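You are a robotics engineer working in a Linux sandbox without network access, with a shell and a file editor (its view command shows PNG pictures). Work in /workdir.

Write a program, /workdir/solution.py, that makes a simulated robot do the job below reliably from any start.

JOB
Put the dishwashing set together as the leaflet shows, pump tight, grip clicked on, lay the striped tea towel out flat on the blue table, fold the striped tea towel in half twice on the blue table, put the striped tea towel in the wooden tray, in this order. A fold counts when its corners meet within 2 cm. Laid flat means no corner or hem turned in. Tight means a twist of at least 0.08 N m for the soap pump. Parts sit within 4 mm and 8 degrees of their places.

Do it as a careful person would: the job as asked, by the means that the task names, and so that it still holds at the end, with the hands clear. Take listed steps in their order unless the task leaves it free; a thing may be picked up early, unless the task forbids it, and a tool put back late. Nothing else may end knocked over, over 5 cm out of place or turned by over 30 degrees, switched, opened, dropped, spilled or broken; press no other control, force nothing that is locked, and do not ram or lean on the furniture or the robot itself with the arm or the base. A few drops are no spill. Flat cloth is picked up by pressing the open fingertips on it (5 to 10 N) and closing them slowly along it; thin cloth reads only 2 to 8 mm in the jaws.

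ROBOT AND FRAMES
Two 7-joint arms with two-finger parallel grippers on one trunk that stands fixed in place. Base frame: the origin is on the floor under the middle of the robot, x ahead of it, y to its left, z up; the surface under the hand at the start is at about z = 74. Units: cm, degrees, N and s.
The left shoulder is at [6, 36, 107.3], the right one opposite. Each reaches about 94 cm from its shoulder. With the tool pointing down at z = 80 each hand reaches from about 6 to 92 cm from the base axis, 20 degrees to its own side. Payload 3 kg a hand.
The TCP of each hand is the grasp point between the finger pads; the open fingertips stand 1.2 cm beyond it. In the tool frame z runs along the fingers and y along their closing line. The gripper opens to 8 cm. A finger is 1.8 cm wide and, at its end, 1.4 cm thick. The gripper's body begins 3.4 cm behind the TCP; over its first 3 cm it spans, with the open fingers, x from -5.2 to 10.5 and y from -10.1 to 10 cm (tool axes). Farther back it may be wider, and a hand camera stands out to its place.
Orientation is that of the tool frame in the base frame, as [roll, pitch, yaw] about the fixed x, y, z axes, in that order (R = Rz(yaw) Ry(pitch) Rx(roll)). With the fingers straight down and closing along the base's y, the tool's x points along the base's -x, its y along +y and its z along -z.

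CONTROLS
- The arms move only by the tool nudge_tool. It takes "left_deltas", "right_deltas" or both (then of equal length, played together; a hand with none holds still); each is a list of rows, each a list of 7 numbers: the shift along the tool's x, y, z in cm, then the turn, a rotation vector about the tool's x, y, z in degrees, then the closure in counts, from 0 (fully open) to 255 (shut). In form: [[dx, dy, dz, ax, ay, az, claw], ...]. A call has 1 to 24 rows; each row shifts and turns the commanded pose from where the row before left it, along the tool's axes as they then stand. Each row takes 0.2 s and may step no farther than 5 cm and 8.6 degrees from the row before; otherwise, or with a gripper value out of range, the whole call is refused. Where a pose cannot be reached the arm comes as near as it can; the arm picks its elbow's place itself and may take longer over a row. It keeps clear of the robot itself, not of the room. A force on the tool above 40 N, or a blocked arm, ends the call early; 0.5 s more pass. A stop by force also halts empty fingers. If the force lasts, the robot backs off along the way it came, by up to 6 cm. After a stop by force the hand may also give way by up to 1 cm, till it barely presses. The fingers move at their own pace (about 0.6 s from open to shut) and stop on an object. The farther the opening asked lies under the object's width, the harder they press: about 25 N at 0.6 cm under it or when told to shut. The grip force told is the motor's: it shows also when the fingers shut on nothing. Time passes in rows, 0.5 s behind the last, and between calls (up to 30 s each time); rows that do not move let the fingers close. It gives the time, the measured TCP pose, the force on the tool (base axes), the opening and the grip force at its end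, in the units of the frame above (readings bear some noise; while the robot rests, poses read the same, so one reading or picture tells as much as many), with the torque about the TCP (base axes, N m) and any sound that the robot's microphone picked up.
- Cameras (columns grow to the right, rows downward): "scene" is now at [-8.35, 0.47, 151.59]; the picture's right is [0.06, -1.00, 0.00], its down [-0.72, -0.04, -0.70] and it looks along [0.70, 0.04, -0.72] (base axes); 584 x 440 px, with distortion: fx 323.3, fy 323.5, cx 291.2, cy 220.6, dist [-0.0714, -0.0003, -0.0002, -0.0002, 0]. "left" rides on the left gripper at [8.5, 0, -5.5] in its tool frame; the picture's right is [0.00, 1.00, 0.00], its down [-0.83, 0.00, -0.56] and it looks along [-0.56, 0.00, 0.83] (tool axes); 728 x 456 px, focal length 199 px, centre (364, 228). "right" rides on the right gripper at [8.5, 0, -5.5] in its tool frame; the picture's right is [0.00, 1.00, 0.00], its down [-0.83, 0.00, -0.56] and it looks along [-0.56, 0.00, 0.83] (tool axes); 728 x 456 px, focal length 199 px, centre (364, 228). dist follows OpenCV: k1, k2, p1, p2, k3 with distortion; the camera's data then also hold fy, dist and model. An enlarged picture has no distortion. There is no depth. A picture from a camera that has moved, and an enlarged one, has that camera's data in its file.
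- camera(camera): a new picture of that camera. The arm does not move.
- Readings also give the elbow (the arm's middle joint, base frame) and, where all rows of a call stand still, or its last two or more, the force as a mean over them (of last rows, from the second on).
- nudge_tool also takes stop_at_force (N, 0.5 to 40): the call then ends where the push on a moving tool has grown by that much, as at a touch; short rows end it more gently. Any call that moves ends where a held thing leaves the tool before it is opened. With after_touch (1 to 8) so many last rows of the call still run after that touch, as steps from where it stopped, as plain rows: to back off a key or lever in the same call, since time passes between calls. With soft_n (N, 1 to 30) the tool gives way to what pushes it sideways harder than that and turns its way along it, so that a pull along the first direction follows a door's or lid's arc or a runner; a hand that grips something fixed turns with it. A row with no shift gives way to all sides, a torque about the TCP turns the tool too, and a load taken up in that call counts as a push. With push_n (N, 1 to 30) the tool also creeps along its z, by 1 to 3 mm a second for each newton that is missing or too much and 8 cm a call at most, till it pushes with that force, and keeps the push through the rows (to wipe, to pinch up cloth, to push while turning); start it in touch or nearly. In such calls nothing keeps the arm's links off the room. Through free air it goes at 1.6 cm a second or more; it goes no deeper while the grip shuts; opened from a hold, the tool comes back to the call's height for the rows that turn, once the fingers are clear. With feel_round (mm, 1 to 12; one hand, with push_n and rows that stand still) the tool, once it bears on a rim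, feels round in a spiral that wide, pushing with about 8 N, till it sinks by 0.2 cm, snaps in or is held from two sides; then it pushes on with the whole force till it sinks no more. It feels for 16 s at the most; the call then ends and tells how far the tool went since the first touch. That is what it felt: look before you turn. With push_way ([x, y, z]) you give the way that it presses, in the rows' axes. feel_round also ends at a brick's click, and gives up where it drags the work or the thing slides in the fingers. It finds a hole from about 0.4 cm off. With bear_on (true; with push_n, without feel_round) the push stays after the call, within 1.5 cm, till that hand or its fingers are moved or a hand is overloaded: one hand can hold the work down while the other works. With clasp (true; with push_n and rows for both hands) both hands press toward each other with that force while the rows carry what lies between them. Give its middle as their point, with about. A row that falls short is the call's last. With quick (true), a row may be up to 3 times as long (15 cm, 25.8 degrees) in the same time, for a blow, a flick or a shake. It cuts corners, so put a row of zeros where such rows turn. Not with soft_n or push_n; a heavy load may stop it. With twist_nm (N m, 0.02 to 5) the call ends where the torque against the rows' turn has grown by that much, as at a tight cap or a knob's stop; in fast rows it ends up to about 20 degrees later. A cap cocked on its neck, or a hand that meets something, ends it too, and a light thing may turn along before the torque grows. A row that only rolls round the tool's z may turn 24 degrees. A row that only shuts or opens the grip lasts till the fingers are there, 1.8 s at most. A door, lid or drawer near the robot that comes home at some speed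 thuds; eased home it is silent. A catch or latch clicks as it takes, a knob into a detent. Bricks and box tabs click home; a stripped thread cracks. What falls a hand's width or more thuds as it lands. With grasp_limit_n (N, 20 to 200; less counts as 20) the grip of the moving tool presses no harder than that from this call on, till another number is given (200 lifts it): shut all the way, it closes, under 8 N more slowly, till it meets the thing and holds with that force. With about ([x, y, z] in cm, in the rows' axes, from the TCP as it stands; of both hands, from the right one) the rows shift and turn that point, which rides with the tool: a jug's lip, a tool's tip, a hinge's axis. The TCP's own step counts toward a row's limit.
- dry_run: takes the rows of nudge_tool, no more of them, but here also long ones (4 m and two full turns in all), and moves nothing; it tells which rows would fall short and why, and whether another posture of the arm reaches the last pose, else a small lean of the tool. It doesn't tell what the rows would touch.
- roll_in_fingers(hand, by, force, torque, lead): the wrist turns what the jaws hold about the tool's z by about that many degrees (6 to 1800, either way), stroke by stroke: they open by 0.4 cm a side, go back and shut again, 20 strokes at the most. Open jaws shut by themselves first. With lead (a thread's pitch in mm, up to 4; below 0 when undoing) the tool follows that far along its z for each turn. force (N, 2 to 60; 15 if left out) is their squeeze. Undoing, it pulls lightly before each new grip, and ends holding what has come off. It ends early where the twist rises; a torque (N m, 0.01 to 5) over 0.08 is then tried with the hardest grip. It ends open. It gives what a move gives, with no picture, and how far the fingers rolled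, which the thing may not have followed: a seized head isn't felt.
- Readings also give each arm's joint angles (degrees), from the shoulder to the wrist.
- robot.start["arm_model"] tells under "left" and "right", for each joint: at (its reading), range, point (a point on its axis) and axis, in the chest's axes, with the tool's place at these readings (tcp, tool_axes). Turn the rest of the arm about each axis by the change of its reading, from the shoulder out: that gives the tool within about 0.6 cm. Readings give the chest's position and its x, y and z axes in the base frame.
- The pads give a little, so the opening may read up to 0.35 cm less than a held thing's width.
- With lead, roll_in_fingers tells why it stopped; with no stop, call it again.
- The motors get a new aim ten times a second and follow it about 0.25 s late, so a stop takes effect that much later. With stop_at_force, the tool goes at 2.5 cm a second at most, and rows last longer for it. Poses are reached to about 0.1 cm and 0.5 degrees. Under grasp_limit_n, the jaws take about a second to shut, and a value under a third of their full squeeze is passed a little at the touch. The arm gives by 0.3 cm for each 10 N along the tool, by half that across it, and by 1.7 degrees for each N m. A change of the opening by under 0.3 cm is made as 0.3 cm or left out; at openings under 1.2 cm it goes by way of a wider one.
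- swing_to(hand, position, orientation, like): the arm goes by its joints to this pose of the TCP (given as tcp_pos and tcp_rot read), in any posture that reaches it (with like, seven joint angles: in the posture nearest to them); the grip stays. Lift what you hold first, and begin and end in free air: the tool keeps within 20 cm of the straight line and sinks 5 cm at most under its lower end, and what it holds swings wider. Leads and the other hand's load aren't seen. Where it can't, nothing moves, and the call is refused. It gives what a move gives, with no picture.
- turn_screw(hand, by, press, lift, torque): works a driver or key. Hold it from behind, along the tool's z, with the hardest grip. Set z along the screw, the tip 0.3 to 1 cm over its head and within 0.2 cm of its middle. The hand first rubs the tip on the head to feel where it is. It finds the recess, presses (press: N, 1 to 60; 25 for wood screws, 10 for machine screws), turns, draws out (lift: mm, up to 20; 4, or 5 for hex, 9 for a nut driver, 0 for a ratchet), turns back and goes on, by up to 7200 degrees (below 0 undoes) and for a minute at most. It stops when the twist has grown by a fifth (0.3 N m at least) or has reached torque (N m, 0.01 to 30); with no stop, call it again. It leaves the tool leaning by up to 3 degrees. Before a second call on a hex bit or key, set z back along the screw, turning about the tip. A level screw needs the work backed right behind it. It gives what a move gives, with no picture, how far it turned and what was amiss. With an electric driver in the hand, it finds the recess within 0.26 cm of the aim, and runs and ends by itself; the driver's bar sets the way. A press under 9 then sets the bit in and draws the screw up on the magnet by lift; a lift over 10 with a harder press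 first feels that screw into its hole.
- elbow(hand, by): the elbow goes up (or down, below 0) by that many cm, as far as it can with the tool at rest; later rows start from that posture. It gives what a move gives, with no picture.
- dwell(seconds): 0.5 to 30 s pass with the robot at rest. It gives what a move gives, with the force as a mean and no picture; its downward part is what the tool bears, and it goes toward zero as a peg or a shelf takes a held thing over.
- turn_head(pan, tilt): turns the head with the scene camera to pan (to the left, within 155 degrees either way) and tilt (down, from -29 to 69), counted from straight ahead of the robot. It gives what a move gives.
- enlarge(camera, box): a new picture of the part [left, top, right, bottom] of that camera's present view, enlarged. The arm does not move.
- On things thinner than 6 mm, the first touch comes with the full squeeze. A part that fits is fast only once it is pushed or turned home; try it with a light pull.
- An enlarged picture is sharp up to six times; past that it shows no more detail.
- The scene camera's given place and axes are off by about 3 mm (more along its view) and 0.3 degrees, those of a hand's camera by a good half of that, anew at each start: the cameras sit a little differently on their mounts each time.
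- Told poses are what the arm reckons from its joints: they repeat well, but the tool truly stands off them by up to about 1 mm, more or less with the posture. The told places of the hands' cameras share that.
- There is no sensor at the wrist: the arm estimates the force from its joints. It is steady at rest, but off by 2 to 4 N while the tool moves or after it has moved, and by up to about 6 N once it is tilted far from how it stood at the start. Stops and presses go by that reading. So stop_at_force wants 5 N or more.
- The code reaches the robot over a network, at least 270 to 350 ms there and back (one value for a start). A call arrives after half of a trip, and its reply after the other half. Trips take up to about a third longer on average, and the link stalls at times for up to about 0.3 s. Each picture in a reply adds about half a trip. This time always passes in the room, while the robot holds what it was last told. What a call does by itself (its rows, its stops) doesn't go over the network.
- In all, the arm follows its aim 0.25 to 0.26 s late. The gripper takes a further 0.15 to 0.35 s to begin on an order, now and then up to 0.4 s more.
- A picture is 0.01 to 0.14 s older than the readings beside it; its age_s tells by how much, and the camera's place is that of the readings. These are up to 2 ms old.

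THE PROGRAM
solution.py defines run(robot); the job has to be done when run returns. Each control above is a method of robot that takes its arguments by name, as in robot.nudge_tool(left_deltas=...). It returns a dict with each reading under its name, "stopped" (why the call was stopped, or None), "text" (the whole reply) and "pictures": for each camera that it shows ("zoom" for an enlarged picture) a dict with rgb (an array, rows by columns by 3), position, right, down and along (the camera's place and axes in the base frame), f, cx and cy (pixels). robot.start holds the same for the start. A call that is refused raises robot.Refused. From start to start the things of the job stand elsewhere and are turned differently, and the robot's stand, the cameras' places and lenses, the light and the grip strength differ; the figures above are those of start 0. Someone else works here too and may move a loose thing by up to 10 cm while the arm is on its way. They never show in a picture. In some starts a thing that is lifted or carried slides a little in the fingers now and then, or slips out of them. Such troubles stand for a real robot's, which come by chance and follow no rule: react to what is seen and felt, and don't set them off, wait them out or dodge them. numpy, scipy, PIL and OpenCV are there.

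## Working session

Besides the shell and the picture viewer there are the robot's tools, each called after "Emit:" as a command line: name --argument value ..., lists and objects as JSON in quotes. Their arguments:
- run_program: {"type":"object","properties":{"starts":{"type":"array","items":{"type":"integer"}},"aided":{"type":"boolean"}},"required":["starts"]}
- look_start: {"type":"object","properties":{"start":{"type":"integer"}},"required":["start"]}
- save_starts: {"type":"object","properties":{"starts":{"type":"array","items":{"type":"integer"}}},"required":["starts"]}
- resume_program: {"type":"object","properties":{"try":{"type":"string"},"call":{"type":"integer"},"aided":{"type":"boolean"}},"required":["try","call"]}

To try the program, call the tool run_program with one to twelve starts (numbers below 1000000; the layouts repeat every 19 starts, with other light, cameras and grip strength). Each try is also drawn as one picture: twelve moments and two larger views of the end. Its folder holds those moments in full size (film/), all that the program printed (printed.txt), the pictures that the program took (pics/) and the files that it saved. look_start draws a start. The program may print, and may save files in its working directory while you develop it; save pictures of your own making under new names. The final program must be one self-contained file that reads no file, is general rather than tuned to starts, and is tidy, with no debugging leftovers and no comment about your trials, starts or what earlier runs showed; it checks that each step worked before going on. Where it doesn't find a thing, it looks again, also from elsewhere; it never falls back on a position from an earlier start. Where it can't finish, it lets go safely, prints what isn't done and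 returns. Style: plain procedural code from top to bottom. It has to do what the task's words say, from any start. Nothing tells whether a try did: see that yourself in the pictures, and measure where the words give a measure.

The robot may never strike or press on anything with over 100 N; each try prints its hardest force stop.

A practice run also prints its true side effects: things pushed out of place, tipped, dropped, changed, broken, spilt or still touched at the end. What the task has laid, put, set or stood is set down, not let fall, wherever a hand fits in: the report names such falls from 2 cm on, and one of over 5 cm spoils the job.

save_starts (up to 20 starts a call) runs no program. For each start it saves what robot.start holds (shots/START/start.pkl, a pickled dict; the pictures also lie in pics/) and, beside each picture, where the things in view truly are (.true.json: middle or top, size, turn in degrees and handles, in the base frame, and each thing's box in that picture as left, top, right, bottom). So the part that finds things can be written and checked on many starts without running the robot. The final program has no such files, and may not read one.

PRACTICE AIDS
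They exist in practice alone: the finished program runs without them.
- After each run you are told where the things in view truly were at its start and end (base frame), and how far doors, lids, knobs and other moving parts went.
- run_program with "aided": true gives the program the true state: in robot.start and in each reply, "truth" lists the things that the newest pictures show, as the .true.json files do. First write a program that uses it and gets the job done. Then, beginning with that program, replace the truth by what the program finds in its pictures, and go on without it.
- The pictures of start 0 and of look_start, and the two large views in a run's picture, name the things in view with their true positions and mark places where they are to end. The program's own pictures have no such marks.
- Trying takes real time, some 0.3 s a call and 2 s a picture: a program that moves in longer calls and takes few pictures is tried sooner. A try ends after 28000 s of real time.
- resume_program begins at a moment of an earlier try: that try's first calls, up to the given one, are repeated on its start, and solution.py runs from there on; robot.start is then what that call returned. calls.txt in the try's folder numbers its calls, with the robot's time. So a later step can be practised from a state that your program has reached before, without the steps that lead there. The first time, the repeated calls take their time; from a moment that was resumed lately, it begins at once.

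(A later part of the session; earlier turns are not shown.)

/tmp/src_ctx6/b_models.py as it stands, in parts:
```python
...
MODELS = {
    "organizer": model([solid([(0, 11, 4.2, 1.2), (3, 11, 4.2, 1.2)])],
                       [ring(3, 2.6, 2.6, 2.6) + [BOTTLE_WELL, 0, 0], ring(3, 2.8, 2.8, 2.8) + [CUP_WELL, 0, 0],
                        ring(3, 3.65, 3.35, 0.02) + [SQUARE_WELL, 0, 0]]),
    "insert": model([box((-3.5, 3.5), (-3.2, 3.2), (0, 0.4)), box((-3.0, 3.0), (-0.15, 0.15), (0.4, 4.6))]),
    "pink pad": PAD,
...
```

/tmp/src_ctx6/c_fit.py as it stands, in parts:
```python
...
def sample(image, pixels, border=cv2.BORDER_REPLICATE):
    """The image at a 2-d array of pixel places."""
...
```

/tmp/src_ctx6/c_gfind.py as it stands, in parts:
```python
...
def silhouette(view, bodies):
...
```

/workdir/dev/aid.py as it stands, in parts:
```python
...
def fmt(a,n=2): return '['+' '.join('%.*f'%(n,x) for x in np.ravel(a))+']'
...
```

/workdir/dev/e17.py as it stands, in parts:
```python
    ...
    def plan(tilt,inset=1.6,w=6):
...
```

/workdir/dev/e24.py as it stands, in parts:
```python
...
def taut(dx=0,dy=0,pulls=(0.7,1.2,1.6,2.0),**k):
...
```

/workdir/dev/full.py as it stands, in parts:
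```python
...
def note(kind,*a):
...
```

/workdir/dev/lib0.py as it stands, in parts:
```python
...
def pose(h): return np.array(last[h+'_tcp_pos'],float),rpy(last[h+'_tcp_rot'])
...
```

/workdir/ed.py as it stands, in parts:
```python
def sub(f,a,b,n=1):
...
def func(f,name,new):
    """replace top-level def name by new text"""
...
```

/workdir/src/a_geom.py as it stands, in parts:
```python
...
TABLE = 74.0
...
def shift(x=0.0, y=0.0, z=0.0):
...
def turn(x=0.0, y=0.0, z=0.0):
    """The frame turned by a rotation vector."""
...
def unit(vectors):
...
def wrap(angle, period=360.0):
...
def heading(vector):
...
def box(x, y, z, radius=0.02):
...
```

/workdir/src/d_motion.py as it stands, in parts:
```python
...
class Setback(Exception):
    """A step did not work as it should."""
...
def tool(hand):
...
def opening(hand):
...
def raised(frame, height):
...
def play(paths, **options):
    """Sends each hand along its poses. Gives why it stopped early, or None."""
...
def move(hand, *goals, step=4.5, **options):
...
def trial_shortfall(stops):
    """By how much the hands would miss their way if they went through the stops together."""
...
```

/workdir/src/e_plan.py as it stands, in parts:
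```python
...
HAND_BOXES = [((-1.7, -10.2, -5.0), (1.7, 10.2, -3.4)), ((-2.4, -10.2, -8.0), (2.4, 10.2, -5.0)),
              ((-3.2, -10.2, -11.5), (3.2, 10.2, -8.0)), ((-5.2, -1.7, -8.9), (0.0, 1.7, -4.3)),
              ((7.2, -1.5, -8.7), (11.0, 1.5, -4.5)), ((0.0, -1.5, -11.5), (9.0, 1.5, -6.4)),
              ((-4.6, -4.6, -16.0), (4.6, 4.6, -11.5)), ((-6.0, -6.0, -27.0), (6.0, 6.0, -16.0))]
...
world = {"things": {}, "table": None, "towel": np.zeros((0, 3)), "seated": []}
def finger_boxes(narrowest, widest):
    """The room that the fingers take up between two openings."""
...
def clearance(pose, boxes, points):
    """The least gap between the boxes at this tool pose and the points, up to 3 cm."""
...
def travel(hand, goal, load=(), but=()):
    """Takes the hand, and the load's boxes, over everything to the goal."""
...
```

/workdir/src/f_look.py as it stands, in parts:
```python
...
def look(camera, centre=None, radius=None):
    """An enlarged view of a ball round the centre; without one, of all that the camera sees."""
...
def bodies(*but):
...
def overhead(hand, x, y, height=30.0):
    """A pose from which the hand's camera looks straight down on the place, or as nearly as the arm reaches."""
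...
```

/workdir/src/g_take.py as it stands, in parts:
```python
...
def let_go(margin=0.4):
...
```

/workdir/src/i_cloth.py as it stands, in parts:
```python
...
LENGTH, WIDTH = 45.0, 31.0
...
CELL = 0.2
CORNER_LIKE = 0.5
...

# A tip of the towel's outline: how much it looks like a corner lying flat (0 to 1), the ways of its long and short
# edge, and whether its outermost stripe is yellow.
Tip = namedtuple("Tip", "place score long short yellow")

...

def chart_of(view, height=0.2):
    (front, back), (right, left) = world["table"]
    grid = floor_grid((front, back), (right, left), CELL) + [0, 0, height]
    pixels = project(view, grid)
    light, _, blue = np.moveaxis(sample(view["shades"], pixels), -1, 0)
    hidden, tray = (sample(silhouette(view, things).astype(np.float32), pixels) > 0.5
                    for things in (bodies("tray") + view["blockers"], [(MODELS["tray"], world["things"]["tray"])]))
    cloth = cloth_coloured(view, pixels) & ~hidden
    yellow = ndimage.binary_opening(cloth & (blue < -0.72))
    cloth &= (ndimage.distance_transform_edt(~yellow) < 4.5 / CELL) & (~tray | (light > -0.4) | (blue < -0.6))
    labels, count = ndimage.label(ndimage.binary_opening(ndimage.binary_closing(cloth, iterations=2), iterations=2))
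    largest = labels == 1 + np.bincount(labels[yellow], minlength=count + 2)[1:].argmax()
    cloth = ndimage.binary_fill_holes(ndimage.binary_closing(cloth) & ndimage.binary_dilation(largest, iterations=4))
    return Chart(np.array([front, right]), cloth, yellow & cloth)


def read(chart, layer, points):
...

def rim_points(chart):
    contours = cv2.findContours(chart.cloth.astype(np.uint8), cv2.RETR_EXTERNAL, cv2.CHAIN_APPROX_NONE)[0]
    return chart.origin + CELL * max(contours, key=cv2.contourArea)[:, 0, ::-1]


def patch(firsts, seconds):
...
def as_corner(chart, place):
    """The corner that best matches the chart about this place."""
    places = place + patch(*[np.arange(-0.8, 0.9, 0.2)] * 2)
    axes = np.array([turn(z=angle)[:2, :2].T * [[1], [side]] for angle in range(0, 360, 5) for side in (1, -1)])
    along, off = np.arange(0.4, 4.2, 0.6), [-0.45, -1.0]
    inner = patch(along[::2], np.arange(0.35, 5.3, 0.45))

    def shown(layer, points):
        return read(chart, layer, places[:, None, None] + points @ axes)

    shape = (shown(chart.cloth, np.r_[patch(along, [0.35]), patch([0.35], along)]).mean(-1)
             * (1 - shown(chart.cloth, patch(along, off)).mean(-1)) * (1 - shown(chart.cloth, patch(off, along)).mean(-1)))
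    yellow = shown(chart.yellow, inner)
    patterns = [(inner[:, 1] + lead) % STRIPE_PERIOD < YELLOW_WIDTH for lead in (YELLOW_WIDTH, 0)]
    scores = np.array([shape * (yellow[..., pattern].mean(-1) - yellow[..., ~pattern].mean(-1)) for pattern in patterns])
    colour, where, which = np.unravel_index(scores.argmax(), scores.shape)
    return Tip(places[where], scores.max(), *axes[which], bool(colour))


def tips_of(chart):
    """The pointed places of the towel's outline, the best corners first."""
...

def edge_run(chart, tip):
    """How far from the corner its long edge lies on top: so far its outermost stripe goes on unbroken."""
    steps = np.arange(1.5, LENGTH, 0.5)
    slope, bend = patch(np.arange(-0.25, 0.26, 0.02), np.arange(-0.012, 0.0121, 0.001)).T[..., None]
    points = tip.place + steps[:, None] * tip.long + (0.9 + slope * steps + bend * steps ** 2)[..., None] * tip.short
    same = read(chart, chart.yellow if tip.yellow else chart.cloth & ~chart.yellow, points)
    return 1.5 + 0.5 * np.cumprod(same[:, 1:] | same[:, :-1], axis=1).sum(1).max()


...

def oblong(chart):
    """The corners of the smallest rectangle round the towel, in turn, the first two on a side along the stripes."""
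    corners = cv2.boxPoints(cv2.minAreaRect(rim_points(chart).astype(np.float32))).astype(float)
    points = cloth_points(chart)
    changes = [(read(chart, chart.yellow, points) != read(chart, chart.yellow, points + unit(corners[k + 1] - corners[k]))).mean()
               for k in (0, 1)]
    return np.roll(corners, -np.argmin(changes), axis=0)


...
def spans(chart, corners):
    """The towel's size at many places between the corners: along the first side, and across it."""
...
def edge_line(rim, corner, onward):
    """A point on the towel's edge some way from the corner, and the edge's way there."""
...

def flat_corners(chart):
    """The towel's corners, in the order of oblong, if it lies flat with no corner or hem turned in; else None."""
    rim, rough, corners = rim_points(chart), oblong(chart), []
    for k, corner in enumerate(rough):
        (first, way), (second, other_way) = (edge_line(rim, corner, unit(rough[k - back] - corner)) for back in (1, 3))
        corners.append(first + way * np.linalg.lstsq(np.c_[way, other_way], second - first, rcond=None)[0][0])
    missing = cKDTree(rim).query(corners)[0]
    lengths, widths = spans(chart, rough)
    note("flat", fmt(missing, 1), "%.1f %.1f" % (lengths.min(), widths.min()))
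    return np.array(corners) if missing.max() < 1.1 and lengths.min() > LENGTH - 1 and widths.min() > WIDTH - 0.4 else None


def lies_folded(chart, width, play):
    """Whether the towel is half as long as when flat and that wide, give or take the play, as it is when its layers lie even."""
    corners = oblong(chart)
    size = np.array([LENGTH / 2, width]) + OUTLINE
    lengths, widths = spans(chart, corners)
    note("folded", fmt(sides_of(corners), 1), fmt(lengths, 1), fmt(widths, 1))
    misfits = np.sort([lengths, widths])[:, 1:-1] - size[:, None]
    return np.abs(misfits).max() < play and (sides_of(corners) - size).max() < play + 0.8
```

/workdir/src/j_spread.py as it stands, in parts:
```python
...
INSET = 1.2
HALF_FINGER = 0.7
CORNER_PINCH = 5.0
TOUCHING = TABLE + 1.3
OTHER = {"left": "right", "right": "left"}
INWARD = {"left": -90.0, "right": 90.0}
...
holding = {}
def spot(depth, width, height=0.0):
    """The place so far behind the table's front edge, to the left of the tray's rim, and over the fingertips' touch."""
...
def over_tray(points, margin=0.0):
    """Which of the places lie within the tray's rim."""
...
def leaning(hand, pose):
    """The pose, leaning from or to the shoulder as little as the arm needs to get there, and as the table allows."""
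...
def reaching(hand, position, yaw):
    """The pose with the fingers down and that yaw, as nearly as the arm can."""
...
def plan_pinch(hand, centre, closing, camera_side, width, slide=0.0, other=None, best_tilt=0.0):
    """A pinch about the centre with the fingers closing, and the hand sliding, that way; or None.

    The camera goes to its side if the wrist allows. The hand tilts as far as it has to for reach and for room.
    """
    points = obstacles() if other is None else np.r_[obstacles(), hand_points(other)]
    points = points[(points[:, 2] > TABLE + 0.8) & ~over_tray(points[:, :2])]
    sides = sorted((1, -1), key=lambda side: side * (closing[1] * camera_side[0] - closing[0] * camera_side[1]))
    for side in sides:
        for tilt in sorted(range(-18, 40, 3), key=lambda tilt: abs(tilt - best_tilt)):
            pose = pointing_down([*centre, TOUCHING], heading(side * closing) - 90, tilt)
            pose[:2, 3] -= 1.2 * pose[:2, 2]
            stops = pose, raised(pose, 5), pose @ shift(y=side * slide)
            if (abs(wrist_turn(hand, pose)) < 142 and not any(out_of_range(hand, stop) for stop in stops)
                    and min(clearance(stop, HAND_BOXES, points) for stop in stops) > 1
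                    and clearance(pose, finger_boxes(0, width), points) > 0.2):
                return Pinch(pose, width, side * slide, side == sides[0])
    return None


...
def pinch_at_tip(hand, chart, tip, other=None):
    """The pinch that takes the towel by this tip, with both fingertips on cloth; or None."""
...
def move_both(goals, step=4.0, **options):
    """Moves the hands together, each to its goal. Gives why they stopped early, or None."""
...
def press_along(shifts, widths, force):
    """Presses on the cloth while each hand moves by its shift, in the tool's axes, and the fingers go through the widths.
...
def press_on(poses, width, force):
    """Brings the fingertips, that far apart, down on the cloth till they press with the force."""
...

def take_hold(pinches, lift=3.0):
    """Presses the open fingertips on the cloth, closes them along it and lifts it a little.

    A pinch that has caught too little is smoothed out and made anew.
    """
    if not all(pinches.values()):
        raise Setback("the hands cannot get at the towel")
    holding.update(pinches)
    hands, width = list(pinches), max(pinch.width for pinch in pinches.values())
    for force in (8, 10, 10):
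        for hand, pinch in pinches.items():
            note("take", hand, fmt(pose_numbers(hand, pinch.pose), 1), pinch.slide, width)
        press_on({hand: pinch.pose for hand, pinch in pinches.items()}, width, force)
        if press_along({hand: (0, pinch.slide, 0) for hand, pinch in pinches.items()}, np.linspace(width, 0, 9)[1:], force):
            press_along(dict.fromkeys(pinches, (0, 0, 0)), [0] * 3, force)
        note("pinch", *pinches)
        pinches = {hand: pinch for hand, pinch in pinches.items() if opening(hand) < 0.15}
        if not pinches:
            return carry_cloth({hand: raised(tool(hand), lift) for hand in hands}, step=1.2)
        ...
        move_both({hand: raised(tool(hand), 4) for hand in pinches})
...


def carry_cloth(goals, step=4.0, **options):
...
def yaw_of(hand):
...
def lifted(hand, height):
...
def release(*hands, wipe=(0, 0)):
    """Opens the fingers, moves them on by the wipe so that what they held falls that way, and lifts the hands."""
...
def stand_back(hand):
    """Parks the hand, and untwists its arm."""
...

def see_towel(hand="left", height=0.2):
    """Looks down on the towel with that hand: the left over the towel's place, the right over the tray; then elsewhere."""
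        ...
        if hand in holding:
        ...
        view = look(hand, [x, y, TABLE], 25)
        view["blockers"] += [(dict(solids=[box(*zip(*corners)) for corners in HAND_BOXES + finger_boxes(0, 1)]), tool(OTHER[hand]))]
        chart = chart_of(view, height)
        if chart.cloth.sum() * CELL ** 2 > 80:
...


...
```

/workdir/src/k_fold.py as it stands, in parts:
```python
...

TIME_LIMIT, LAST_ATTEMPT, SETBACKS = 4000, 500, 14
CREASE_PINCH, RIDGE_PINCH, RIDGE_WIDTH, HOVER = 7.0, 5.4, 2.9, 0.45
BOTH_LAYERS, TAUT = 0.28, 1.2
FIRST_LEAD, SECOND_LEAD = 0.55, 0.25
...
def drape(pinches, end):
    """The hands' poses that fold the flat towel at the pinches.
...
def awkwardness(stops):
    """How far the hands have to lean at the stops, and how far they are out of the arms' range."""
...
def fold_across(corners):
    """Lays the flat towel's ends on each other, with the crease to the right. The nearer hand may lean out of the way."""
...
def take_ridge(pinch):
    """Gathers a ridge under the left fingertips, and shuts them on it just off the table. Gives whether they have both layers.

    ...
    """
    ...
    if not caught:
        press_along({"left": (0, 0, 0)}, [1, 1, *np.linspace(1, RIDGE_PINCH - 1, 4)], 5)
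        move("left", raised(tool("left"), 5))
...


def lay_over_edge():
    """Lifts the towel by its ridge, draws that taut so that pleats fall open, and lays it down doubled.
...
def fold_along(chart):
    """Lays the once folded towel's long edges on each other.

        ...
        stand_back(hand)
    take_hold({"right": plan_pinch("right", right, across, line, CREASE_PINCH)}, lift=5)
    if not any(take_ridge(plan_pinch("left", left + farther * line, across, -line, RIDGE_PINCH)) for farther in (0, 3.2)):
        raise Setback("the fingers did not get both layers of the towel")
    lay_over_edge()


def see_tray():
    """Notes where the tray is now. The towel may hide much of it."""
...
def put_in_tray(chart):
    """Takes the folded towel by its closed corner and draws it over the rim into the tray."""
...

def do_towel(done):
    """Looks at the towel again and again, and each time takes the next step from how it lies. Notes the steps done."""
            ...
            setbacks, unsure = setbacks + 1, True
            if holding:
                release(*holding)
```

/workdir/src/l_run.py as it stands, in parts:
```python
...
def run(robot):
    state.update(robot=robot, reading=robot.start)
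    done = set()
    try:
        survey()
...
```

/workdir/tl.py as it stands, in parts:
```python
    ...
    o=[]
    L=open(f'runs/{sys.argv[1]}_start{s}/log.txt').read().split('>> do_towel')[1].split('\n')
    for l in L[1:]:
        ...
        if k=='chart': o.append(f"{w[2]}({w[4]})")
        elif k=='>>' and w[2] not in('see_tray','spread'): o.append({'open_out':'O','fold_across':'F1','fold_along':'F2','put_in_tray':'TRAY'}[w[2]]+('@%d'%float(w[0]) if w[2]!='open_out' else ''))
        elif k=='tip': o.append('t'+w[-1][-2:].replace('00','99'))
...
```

```bash
cd /workdir; cp -r src src_ctx15
cat ed.py; python - <<'E'
from ed import *
import re
# ---- i_cloth
s=open('src/i_cloth.py').read()
a=s.index('def edge_run'); b=s.index('def oblong'); s=s[:a]+s[b:]
a=s.index('def flat_corners'); b=s.index('def lies_folded')
s=s[:a]+'''def ideal_corners(chart):
    """Where the edges of the open towel would meet, in the order of oblong, and by how much the towel falls short there."""
    rim, rough, corners = rim_points(chart), oblong(chart), []
    for k, corner in enumerate(rough):
        (first, way), (second, other_way) = (edge_line(rim, corner, unit(rough[k - back] - corner)) for back in (1, 3))
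        corners.append(first + way * np.linalg.lstsq(np.c_[way, other_way], second - first, rcond=None)[0][0])
    return np.array(corners), cKDTree(rim).query(corners)[0]


def share_open(chart):
    return chart.cloth.sum() * CELL ** 2 / (LENGTH * WIDTH)


def lies_flat(chart, play):
    """Whether the towel lies open with no hem turned in, and no corner farther in than the play."""
    lengths, widths = spans(chart, oblong(chart))
    note("flat", fmt(ideal_corners(chart)[1], 1), "%.1f %.1f" % (lengths.min(), widths.min()))
    return lengths.min() > LENGTH - 1 and widths.min() > WIDTH - 0.4 and ideal_corners(chart)[1].max() < play


'''+s[b:]
s=s.replace('''# A tip of the towel's outline: how much it looks like a corner lying flat (0 to 1), the ways of its long and short
# edge, and whether its outermost stripe is yellow.
Tip = namedtuple("Tip", "place score long short yellow")''','''# A tip of the towel's outline: how much it looks like a corner lying flat (0 to 1), and the ways of its long and short edge.
Tip = namedtuple("Tip", "place score long short")''')
s=s.replace('''    colour, where, which = np.unravel_index(scores.argmax(), scores.shape)
    return Tip(places[where], scores.max(), *axes[which], bool(colour))''','''    _, where, which = np.unravel_index(scores.argmax(), scores.shape)
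    return Tip(places[where], scores.max(), *axes[which])''')
s=s.replace('''    hidden, tray = (sample(silhouette(view, things).astype(np.float32), pixels) > 0.5
                    for things in (bodies("tray") + view["blockers"], [(MODELS["tray"], world["things"]["tray"])]))''','''    hand = dict(solids=[box(*zip(*corners)) for corners in HAND_BOXES + finger_boxes(0, 1)])
    blockers = bodies("tray") + view["blockers"] + [(hand, tool(name)) for name in hands_in_view]
    hidden, tray = (sample(silhouette(view, things).astype(np.float32), pixels) > 0.5
                    for things in (blockers, [(MODELS["tray"], world["things"]["tray"])]))''').replace('def chart_of(view, height=0.2):','def chart_of(view, hands_in_view, height=0.2):')
s=s.replace('''def rim_points(chart):
    contours = cv2.findContours(chart.cloth.astype(np.uint8), cv2.RETR_EXTERNAL, cv2.CHAIN_APPROX_NONE)[0]
''','''def rim_points(chart):
    contours = cv2.findContours(chart.cloth.astype(np.uint8), cv2.RETR_EXTERNAL, cv2.CHAIN_APPROX_NONE)[0]
    if not contours:
        raise Setback("the towel was not seen")
''')
open('src/i_cloth.py','w').write(s)

# ---- j_spread
s=open('src/j_spread.py').read()
s=s.replace('''    points = points[(points[:, 2] > TABLE + 0.8) & ~over_tray(points[:, :2])]''','''    points = points[(points[:, 2] > TABLE + 0.8) & ~over_tray(points[:, :2], -1.2)]''')
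s=s.replace("clearance(pose, finger_boxes(0, width), points) > 0.2):","clearance(pose, finger_boxes(0, width), points) > 0.6):")
s=s.replace('''def take_hold(pinches, lift=3.0):''','''def take_hold(pinches, lift=3.0, first_force=8):''').replace("for force in (8, 10, 10):","for force in (first_force, 10, 10):")
a=s.index('def see_towel')
s=s[:a]+'''def let_go():
    """Lets go of the towel. A hand that has it in the air, or over the tray, first lays it on the free table."""
    for hand in sorted(holding, key=opening):
        _, y, z = tool(hand)[:3, 3]
        if len(holding) == 1 and 0.1 < opening(hand) < 2 and (z > TOUCHING + 9 or y < world["tray rim"]):
            stand_back(OTHER[hand])
            stops = [lifted(hand, max(TOUCHING + 40 - z, 0))] + [reaching(hand, spot(*place), yaw_of(hand))
                                                                 for place in ((12, 24, 40), (26, 24, 5))]
            move(hand, *stops, step=3.0)
        release(hand)


def see_towel(hand="left", width=24, height=0.2):
    """Looks down on the towel with that hand, at that width. If it is not there, the free hands look elsewhere."""
    places = [(hand, 18, width), ("right", 20, -11), ("left", 18, 24), ("left", 18, 55), ("right", 38, 10)]
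    for hand, depth, width in dict.fromkeys(place for place in places if place[0] not in holding):
        if OTHER[hand] not in holding:
            stand_back(OTHER[hand])
        x, y, _ = spot(depth, width)
        travel(hand, overhead(hand, x, y, 34))
        view = look(hand, [x, y, TABLE], 25)
        chart = chart_of(view, [OTHER[hand]], height)
        if share_open(chart) > 0.06:
            note("chart", view, chart, tips_of(chart))
            return chart
    raise Setback("the towel was not seen")


# ---------------------------------------------------------------- laying the towel out

LEFT = LENGTH + 2.5
HANGING = WIDTH - INSET - HALF_FINGER - CORNER_PINCH
EDGE_SPANS, DIAGONAL_SPAN = (36, 47), 49.5

# For each hand, how likely it is that it holds the towel by a corner.
trust = {}


def string_out():
    """Lets the towel hang from the right hand, then draws it along the table, so that its lowest corner trails."""
    carry_cloth({"right": lifted("right", 28)})
    for width, height in ((41, 54), (41, 50), (19, 30), (-8, 8)):
        carry_cloth({"right": reaching("right", spot(16, width, height), 60)}, step=3.0)


def side_by_side(depth, height, span):
    """The poses in which the hands hold the towel up along the table, the left one over its left edge."""
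    poses = {}
    for hand, width in (("left", LEFT - INSET), ("right", LEFT - INSET - span)):
        yaw = INWARD[hand] if holding[hand].camera_out else -INWARD[hand]
        poses[hand] = reaching(hand, spot(depth, width, height), yaw)
    return poses


def stretch():
    """Lifts the towel by both pinches and draws it taut. Gives the span between the hands."""
    span = np.clip(np.linalg.norm(tool("left")[:2, 3] - tool("right")[:2, 3]) - 4, 24, 38)
    carry_cloth({hand: lifted(hand, 8) for hand in holding})
    carry_cloth(side_by_side(16, 38, span))
    carry_cloth(side_by_side(16, 38, np.hypot(LENGTH, WIDTH)), stop_at_force=6)
    span = np.linalg.norm(tool("left")[:3, 3] - tool("right")[:3, 3]) - 0.7
    note("span", span)
    return span


def lay_down(span, end):
    """Lays the hanging towel down by drawing it across the table, till the hands are at that depth. Gives its chart."""
    way = np.sign(end - 16)
    carry_cloth(side_by_side(16, 38, span))
    carry_cloth(side_by_side(16 - 14 * way, HANGING + 2, span))
    carry_cloth(side_by_side(16 + 11 * way, 4.5, span), step=2.5)
    carry_cloth(side_by_side(end, 4 + 0.7 * way, span), step=1.5)
    return chart_of(look("scene", spot(17, LEFT - span / 2), 28), holding)


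def covers_table(chart, span):
    """Whether the held towel lies open behind the hands. Bunched up, it would slide off the table's edge."""
    share = read(chart, chart.cloth, spot(0, LEFT)[:2] + patch(np.arange(11, 25), np.arange(5 - span, -7))).mean()
    note("covers", "%.2f" % share)
    return share > 0.85


def spread(span):
    """Lets go of the towel, which lies open behind the hands.

    The held hem would end up tucked under. So it is let go past the table's front edge, where it falls open,
    and the towel is then drawn back under the fingertips.
    """
    carry_cloth(side_by_side(-0.5, 3.3, span), step=1.5)
    release("left", "right")
    draw = np.clip(48 - spot(0, 0)[0], 12.5, 17)
    ends = {hand: plan_pinch(hand, spot(18 + draw, LEFT - width)[:2], np.array([0, 1]), np.array([-1, 0]), 6)
            for hand, width in (("left", 7), ("right", LENGTH - 7))}
    if not all(ends.values()):
        raise Setback("the hands have no room to draw the towel back")
    press_on({hand: shift(x=-draw) @ end.pose for hand, end in ends.items()}, 6, 6)
    press_along({hand: draw * end.pose[0, :3] for hand, end in ends.items()}, [6] * int(draw / 0.8), 6)
    move_both({hand: raised(tool(hand), 8) for hand in ends}, step=2.0)


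def take_best(hand, chart, merit):
    """Pinches the best of the towel's tips that the hand can get at. Tips of no merit are left alone."""
    other = tool(OTHER[hand]) if OTHER[hand] in holding else None
    for tip in sorted((tip for tip in tips_of(chart) if merit(tip) > 0), key=merit, reverse=True):
        pinch = pinch_at_tip(hand, chart, tip, other)
        if pinch:
            note("tip", fmt(tip.place, 1), "%.2f" % tip.score)
            if other is None:
                stand_back(OTHER[hand])
            take_hold({hand: pinch})
            trust[hand] = tip.score - 0.3 * (opening(hand) > 0.5)
            return
    raise Setback(f"the {hand} hand cannot get at the towel")


def take_next(hand, wanted=None):
    """Takes the towel by a tip far from the other hand: the one at the wanted place, or else one that looks like a corner."""
    def merit(tip):
        distance = np.linalg.norm(tip.place - tool(OTHER[hand])[:2, 3])
        chosen = wanted is not None and np.linalg.norm(tip.place - wanted) < 5
        return (distance > 22) * (distance + 22 * tip.score ** 2 + 50 * chosen)

    take_best(hand, see_towel(hand, 24 if hand == "left" else 16), merit)


def take_long_edge(chart):
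    """Takes the nearly flat towel by a long edge, the far one first, beside any corner turned in. Gives whether it could."""
    corners, missing = ideal_corners(chart)
    for edge in sorted(([0, 1], [2, 3]), key=lambda edge: -corners[edge, 0].sum()):
        pinches = {}
        for hand, k in zip(("right", "left"), sorted(edge, key=lambda k: corners[k, 1])):
            long, short = unit(corners[[k ^ 1, 3 - k]] - corners[k])
            place = corners[k] + min(2.2 * missing[k], 6) * (missing[k] > 1.1) * long
            pinches[hand] = pinch_at_tip(hand, chart, Tip(place, 1.0, long, short))
        if all(pinches.values()) and abs(long[1]) > 0.8:
            take_hold(pinches)
            trust.update(left=1.0, right=1.0)
            return True
    return False


def free_corner(chart):
    """The hand that is to take a corner at the end of the other hand's long edge, and its place; None if none lies free."""
    choices = []
    for tip in tips_of(chart):
        distances = {hand: np.linalg.norm(tip.place - tool(hand)[:2, 3]) for hand in OTHER}
        choices += [(tip.score + trust[keeper], taker, tip.place) for keeper, taker in OTHER.items()
                    if tip.score > 0.62 and trust[keeper] > CORNER_LIKE and 29 < distances[keeper] < 47 and distances[taker] > 9]
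    note("choices", fmt(list(trust.values())), list(trust), [(hand, fmt(place, 0), "%.2f" % value) for value, hand, place in choices])
    return max(choices, key=lambda choice: choice[0])[1:] if choices else None


def open_out(chart):
    """Goes hand over hand from corner to corner till the towel is held by a long edge, and lays it out by that.

    Hanging from one corner, it mostly offers the opposite one. Laid down by these two, it shows the other two.
    """
    if not (share_open(chart) > 0.85 and take_long_edge(chart)):
        take_best("right", chart, lambda tip: 1 + tip.score + 0.004 * tip.place[1])
        string_out()
        take_next("left")
    for _ in range(8):
        span = stretch()
        if span > DIAGONAL_SPAN:
            trust.update({hand: max(trust[hand], 0.7) for hand in trust})
        chart = lay_down(span, 4)
        if EDGE_SPANS[0] < span < EDGE_SPANS[1] and covers_table(chart, span):
            return spread(span)
        hand, wanted = free_corner(chart) or free_corner(lay_down(span, 28)) or (min(OTHER, key=trust.get), None)
        trust[OTHER[hand]] -= 0.12
        release(hand)
        take_next(hand, wanted)
    raise Setback("the towel did not open out")
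'''
open('src/j_spread.py','w').write(s)
E
```

```text
def sub(f,a,b,n=1):
    f=f if '/' in f else [x for x in __import__('glob').glob('src/*.py') if x.split('/')[1].startswith(f)][0]
    s=open(f).read(); assert a in s,(f,a); open(f,'w').write(s.replace(a,b,n))
def func(f,name,new):
    """replace top-level def name by new text"""
    import re
    f=f if '/' in f else [x for x in __import__('glob').glob('src/*.py') if x.split('/')[1].startswith(f)][0]
    s=open(f).read(); m=re.search(r'^def %s\(.*?(?=\n\n\n|\Z)'%name,s,re.S|re.M); assert m,(f,name)
    open(f,'w').write(s[:m.start()]+new.strip('\n')+s[m.end():] if new else s[:m.start()]+s[m.end()+3:])
```

```bash
cd /workdir; python - <<'E'
from ed import *
sub('j','''    return chart_of(look("scene", spot(17, LEFT - span / 2), 28), holding)''','''    return chart_of(look("scene", spot(17, LEFT - span / 2), 28))''')
sub('j','''        chart = chart_of(view, [OTHER[hand]], height)''','''        view["blockers"] += [(dict(solids=[box(*zip(*corners)) for corners in HAND_BOXES + finger_boxes(0, 1)]), tool(OTHER[hand]))]
        chart = chart_of(view, height)''')
sub('i','''    hand = dict(solids=[box(*zip(*corners)) for corners in HAND_BOXES + finger_boxes(0, 1)])
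    blockers = bodies("tray") + view["blockers"] + [(hand, tool(name)) for name in hands_in_view]
''','')
sub('i','for things in (blockers, [','for things in (bodies("tray") + view["blockers"], [')
sub('i','def chart_of(view, hands_in_view, height=0.2):','def chart_of(view, height=0.2):')
sub('j','np.arange(5 - span, -7))','np.arange(5 - span, -9))')
sub('j','''            place = corners[k] + min(2.2 * missing[k], 6) * (missing[k] > 1.1) * long''','''            place = corners[k] + 2.2 * missing[k] * (missing[k] > 1.1) * long''')
sub('j','''        if all(pinches.values()) and abs(long[1]) > 0.8:''','''        if all(pinches.values()) and abs(long[1]) > 0.8 and missing[edge].sum() < 3.3:''')
sub('j','def open_out(chart):','def open_out(chart, nearly_flat):')
sub('j','if not (share_open(chart) > 0.85 and take_long_edge(chart)):','if not (nearly_flat and take_long_edge(chart)):')
sub('a','import re\n','import re\nimport time\n')
sub('k','''TIME_LIMIT, LAST_ATTEMPT, SETBACKS = 4000, 500, 14
CREASE_PINCH, RIDGE_PINCH, RIDGE_WIDTH, HOVER = 7.0, 5.4, 2.9, 0.45''','''TIME_LIMIT, LAST_ATTEMPT, SETBACKS = 9000, 1200, 20
CREASE_PINCH, RIDGE_PINCH, RIDGE_WIDTH, HOVER, TENT = 7.0, 5.4, 2.9, 0.7, 5.0''')
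func('k','drape','''def drape(pinches, start, end):
    """The hands' poses that fold the flat towel at the pinches.

    They lift it till its halves hang back to back, and lay it down by drawing it to the right, between those widths.
    Its hems first skim the table for a stretch, so that even a curled corner is swept behind it.
    """
    middle = np.mean([pinch.pose[:2, 3] for pinch in pinches.values()], axis=0)
    hanging = (LENGTH - pinches["right"].width) / 2
    depth = np.clip(58 - spot(0, 0)[0], WIDTH / 2 + 3, WIDTH / 2 + 8)
    turned = turn(z=wrap(90 - heading(pinches["right"].pose[:2, 1]), 180))
    stops = [(start, hanging + 3), (start - 1, hanging + 1.2), (end + hanging - 1.5, hanging - 1.6), (end + 2.5, 2.5), (end, 1)]
    moves = [shift(z=hanging + 3)] + [shift(*spot(depth, width)[:2], height) @ turned @ shift(*-middle) for width, height in stops]
    return [{hand: leaning(hand, move @ pinch.pose) for hand, pinch in pinches.items()} for move in moves]''')
func('k','fold_across','''def fold_across(corners, least_tilt):
    """Lays the flat towel's ends on each other, with the crease to the right. The nearer hand may tilt out of the way."""
    near, far = sorted(corners.reshape(2, 2, 2).mean(1) + [0, FIRST_LEAD], key=lambda edge: edge[0])
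    line = unit(far - near)
    across = np.array([-line[1], line[0]])
    for hand in OTHER:
        stand_back(hand)
    plans = []
    for far_hand, near_hand in OTHER.items():
        for tilt in range(least_tilt, 37, 12):
            pinches = {far_hand: plan_pinch(far_hand, far - 1.4 * line, across, line, 6),
                       near_hand: plan_pinch(near_hand, near + 1.5 * line, across, line, 6, best_tilt=tilt)}
            for start, end in ((48, 11), (43, 11), (39, 11), (48, 16), (48, 21)) if all(pinches.values()) else ():
                stops = drape(pinches, start, end)
                trial = [stops[0], {hand: pinch.pose for hand, pinch in pinches.items()}, *stops]
                closer = [{**goals, near_hand: shift(*2.5 * line) @ goals[near_hand]} for goals in trial]
                plans.append((awkwardness(stops) + (end - start) / 40 + tilt / 200, closer, pinches, stops))
    if not plans:
        raise Setback("the hands cannot get at the towel")
    best = np.inf,
    for cost, closer, pinches, stops in sorted(plans, key=lambda plan: plan[0]):
        if cost < best[0]:
            best = min(best, (cost + trial_shortfall(closer) / 4, pinches, stops), key=lambda plan: plan[0])
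    _, pinches, stops = best
    note("fold plan", "%.2f" % best[0], list(pinches), fmt(stops[1]["left"][:2, 3] - spot(0, 0)[:2], 0), fmt(stops[-1]["left"][:2, 3] - spot(0, 0)[:2], 0))
    take_hold(pinches, first_force=10)
    for goals in stops:
        carry_cloth(goals, step=2.0)
    release(*pinches, wipe=(0, -4.5))''')
sub('k','''[1, 1, *np.linspace(1, RIDGE_PINCH - 1, 4)], 5)''','''[1, 1, *np.linspace(1, RIDGE_PINCH + 0.4, 5)], 5)''')
sub('k','''    take_hold({"right": plan_pinch("right", right, across, line, CREASE_PINCH)}, lift=5)
    if not any(take_ridge(plan_pinch("left", left + farther * line, across, -line, RIDGE_PINCH)) for farther in (0, 3.2)):
        raise Setback("the fingers did not get both layers of the towel")
    lay_over_edge()''','''    take_hold({"right": plan_pinch("right", right, across, line, CREASE_PINCH)}, lift=TENT)
    for height in TENT + np.array([0, 1.5, 3]):
        if take_ridge(plan_pinch("left", left + (height - 5) / 2.5 * line, across, -line, RIDGE_PINCH)):
            return lay_over_edge()
        carry_cloth({"right": raised(tool("right"), 1.5)}, step=1.2)
    raise Setback("the fingers did not get both layers of the towel")''')
func('k','do_towel','''def do_towel(done, deadline):
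    """Looks at the towel again and again, and each time takes the next step from how it lies. Notes the steps done."""
    world["towel"] = np.zeros((0, 3))
    tried, seen_open, setbacks, set_back = 0, 0, 0, False
    while time.monotonic() < deadline + 300 * tried and setbacks < SETBACKS:
        try:
            if set_back or tried >= 2 or "tray rim" not in world:
                see_tray()
            chart = see_towel("right", -11, 1.4) if tried == 3 else see_towel(height=0.2 + 0.4 * tried)
            seen_open = seen_open + 1 if share_open(chart) > 0.85 else 0
            play = 3.0 if tried == 3 else 1.8 if time.monotonic() > deadline - LAST_ATTEMPT else 1.0
            if tried >= 2 and lies_folded(chart, WIDTH / 2, play):
                done.add("fold")
                if over_tray(rim_points(chart), 1.5).all():
                    done.add("tray")
                    return
                tried = 3
                put_in_tray(chart)
            elif tried >= 1 and lies_folded(chart, WIDTH, play):
                tried = 2
                fold_along(chart)
            elif lies_flat(chart, 0.7 + 0.4 * min(seen_open, 3)):
                done.add("flat")
                tried = 1
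                fold_across(ideal_corners(chart)[0], 12 * (1 + setbacks % 3) * set_back)
            else:
                done -= {"flat", "fold"}
                tried = 0
                open_out(chart, nearly_flat=seen_open % 5 > 0)
            set_back = False
        except Setback as setback:
            note("SETBACK", setback)
            setbacks, set_back = setbacks + 1, True
            let_go()''')
sub('l','''    done = set()
''','''    done, deadline = set(), time.monotonic() + TIME_LIMIT
''')
sub('l','do_towel(done)','do_towel(done, deadline)')
sub('l','''        if holding:
            release(*holding)
''','''        let_go()
''')
E
grep -n "tray rim" src/*.py | cut -c1-140; sed -n '/^def survey/,/^$/p' src/f_look.py; sed -n '/^def assemble/,$p' src/h_set.py; cat dev/e20.py | head -14; grep -n "clear_table\|clear_parts" dev/*.py | cut -c1-120
```

```text
src/f_look.py:143:    world["tray rim"] = world["things"]["tray"][1, 3] + 11
src/j_spread.py:18:    return np.array([world["table"][0][0] + depth, world["tray rim"] + width, TOUCHING + height])
src/j_spread.py:190:        if len(holding) == 1 and 0.1 < opening(hand) < 2 and (z > TOUCHING + 9 or y < world["tray rim"]):
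src/k_fold.py:145:            world["tray rim"] = middle_of("tray")[1] + 11
src/k_fold.py:191:            if set_back or tried >= 2 or "tray rim" not in world:
def survey():
    """Finds the table and everything on it."""
    learn_lenses()
    play({hand: between(hand, tool(hand), PARKED[hand], count=24) for hand in PARKED})
    scene = look("scene")
    world["table"] = (front, back), (right, left) = table_area(scene)
    world["things"]["leaflet"] = find_leaflet(scene, world["table"])
    find([scene], "tray", world["table"])
    world["tray rim"] = world["things"]["tray"][1, 3] + 11
    views = [look_down("left", front + 19, left - width) for width in (22, 58)]
    world["towel"] = towel_heap(views[1])
    area = (front, front + 44), (left - 88, left)
    found = find(views, "organizer", area)
    for attempt in range(4):
        if attempt or not found:
            look_for("organizer")
        if calibrate():
            break
    else:
        raise Setback("the organizer could not be measured")
    for view in views:
        view["position"] += view["axes"] @ lenses["left"]["error"]
    for name in [name for name in PARTS if not find(views, name, area)]:
        look_for(name)

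def assemble():
    persist(shift_organizer, PARTITION)
    for name in SEATS:
        persist(lambda: seat_part(name), STANDING_HOLDS[name])


def face_pose(hand,pos,pitch,yaw,cam_out):
    s=1 if hand=='left' else -1
    z=turn(z=-s*yaw)[:3,:3]@[np.cos(np.radians(pitch)),0,-np.sin(np.radians(pitch))]
    x=turn(z=-s*yaw)[:3,:3]@[0,s if cam_out else -s,0]
    F=shift(*pos); F[:3,:3]=np.c_[x,np.cross(z,x),z]; return F
def trial_text(stops):
    paths={h:[tool(h)] for h in stops[0]}
    for g in stops:
        for h,p in g.items(): paths[h]+=between(h,paths[h][-1],p,count=24//len(stops))
    return state['robot'].dry_run(**{h+'_deltas':rows_for(h,p[1:]) for h,p in paths.items()})['text']
def run(robot):
    setup(robot,[0.06,-0.03,-0.42]); say(json.dumps(robot.start.get('arm_model',''))[:3000])
    say(state['reading']['left_joint angles'],state['reading']['right_joint angles'])
    for f,yc in ((45,0),(35,0),(30,-5),(25,0),(40,-15)):
dev/e11.py:2:    begin(robot); learn_lenses(); clear_table()
dev/e12.py:7:    clear_parts(); say('cleared'); t0=state['reading']['t']; LIMIT[0]=t0+650
dev/towel.py:43:def clear_table():
dev/towel.py:57:def clear_parts():
```

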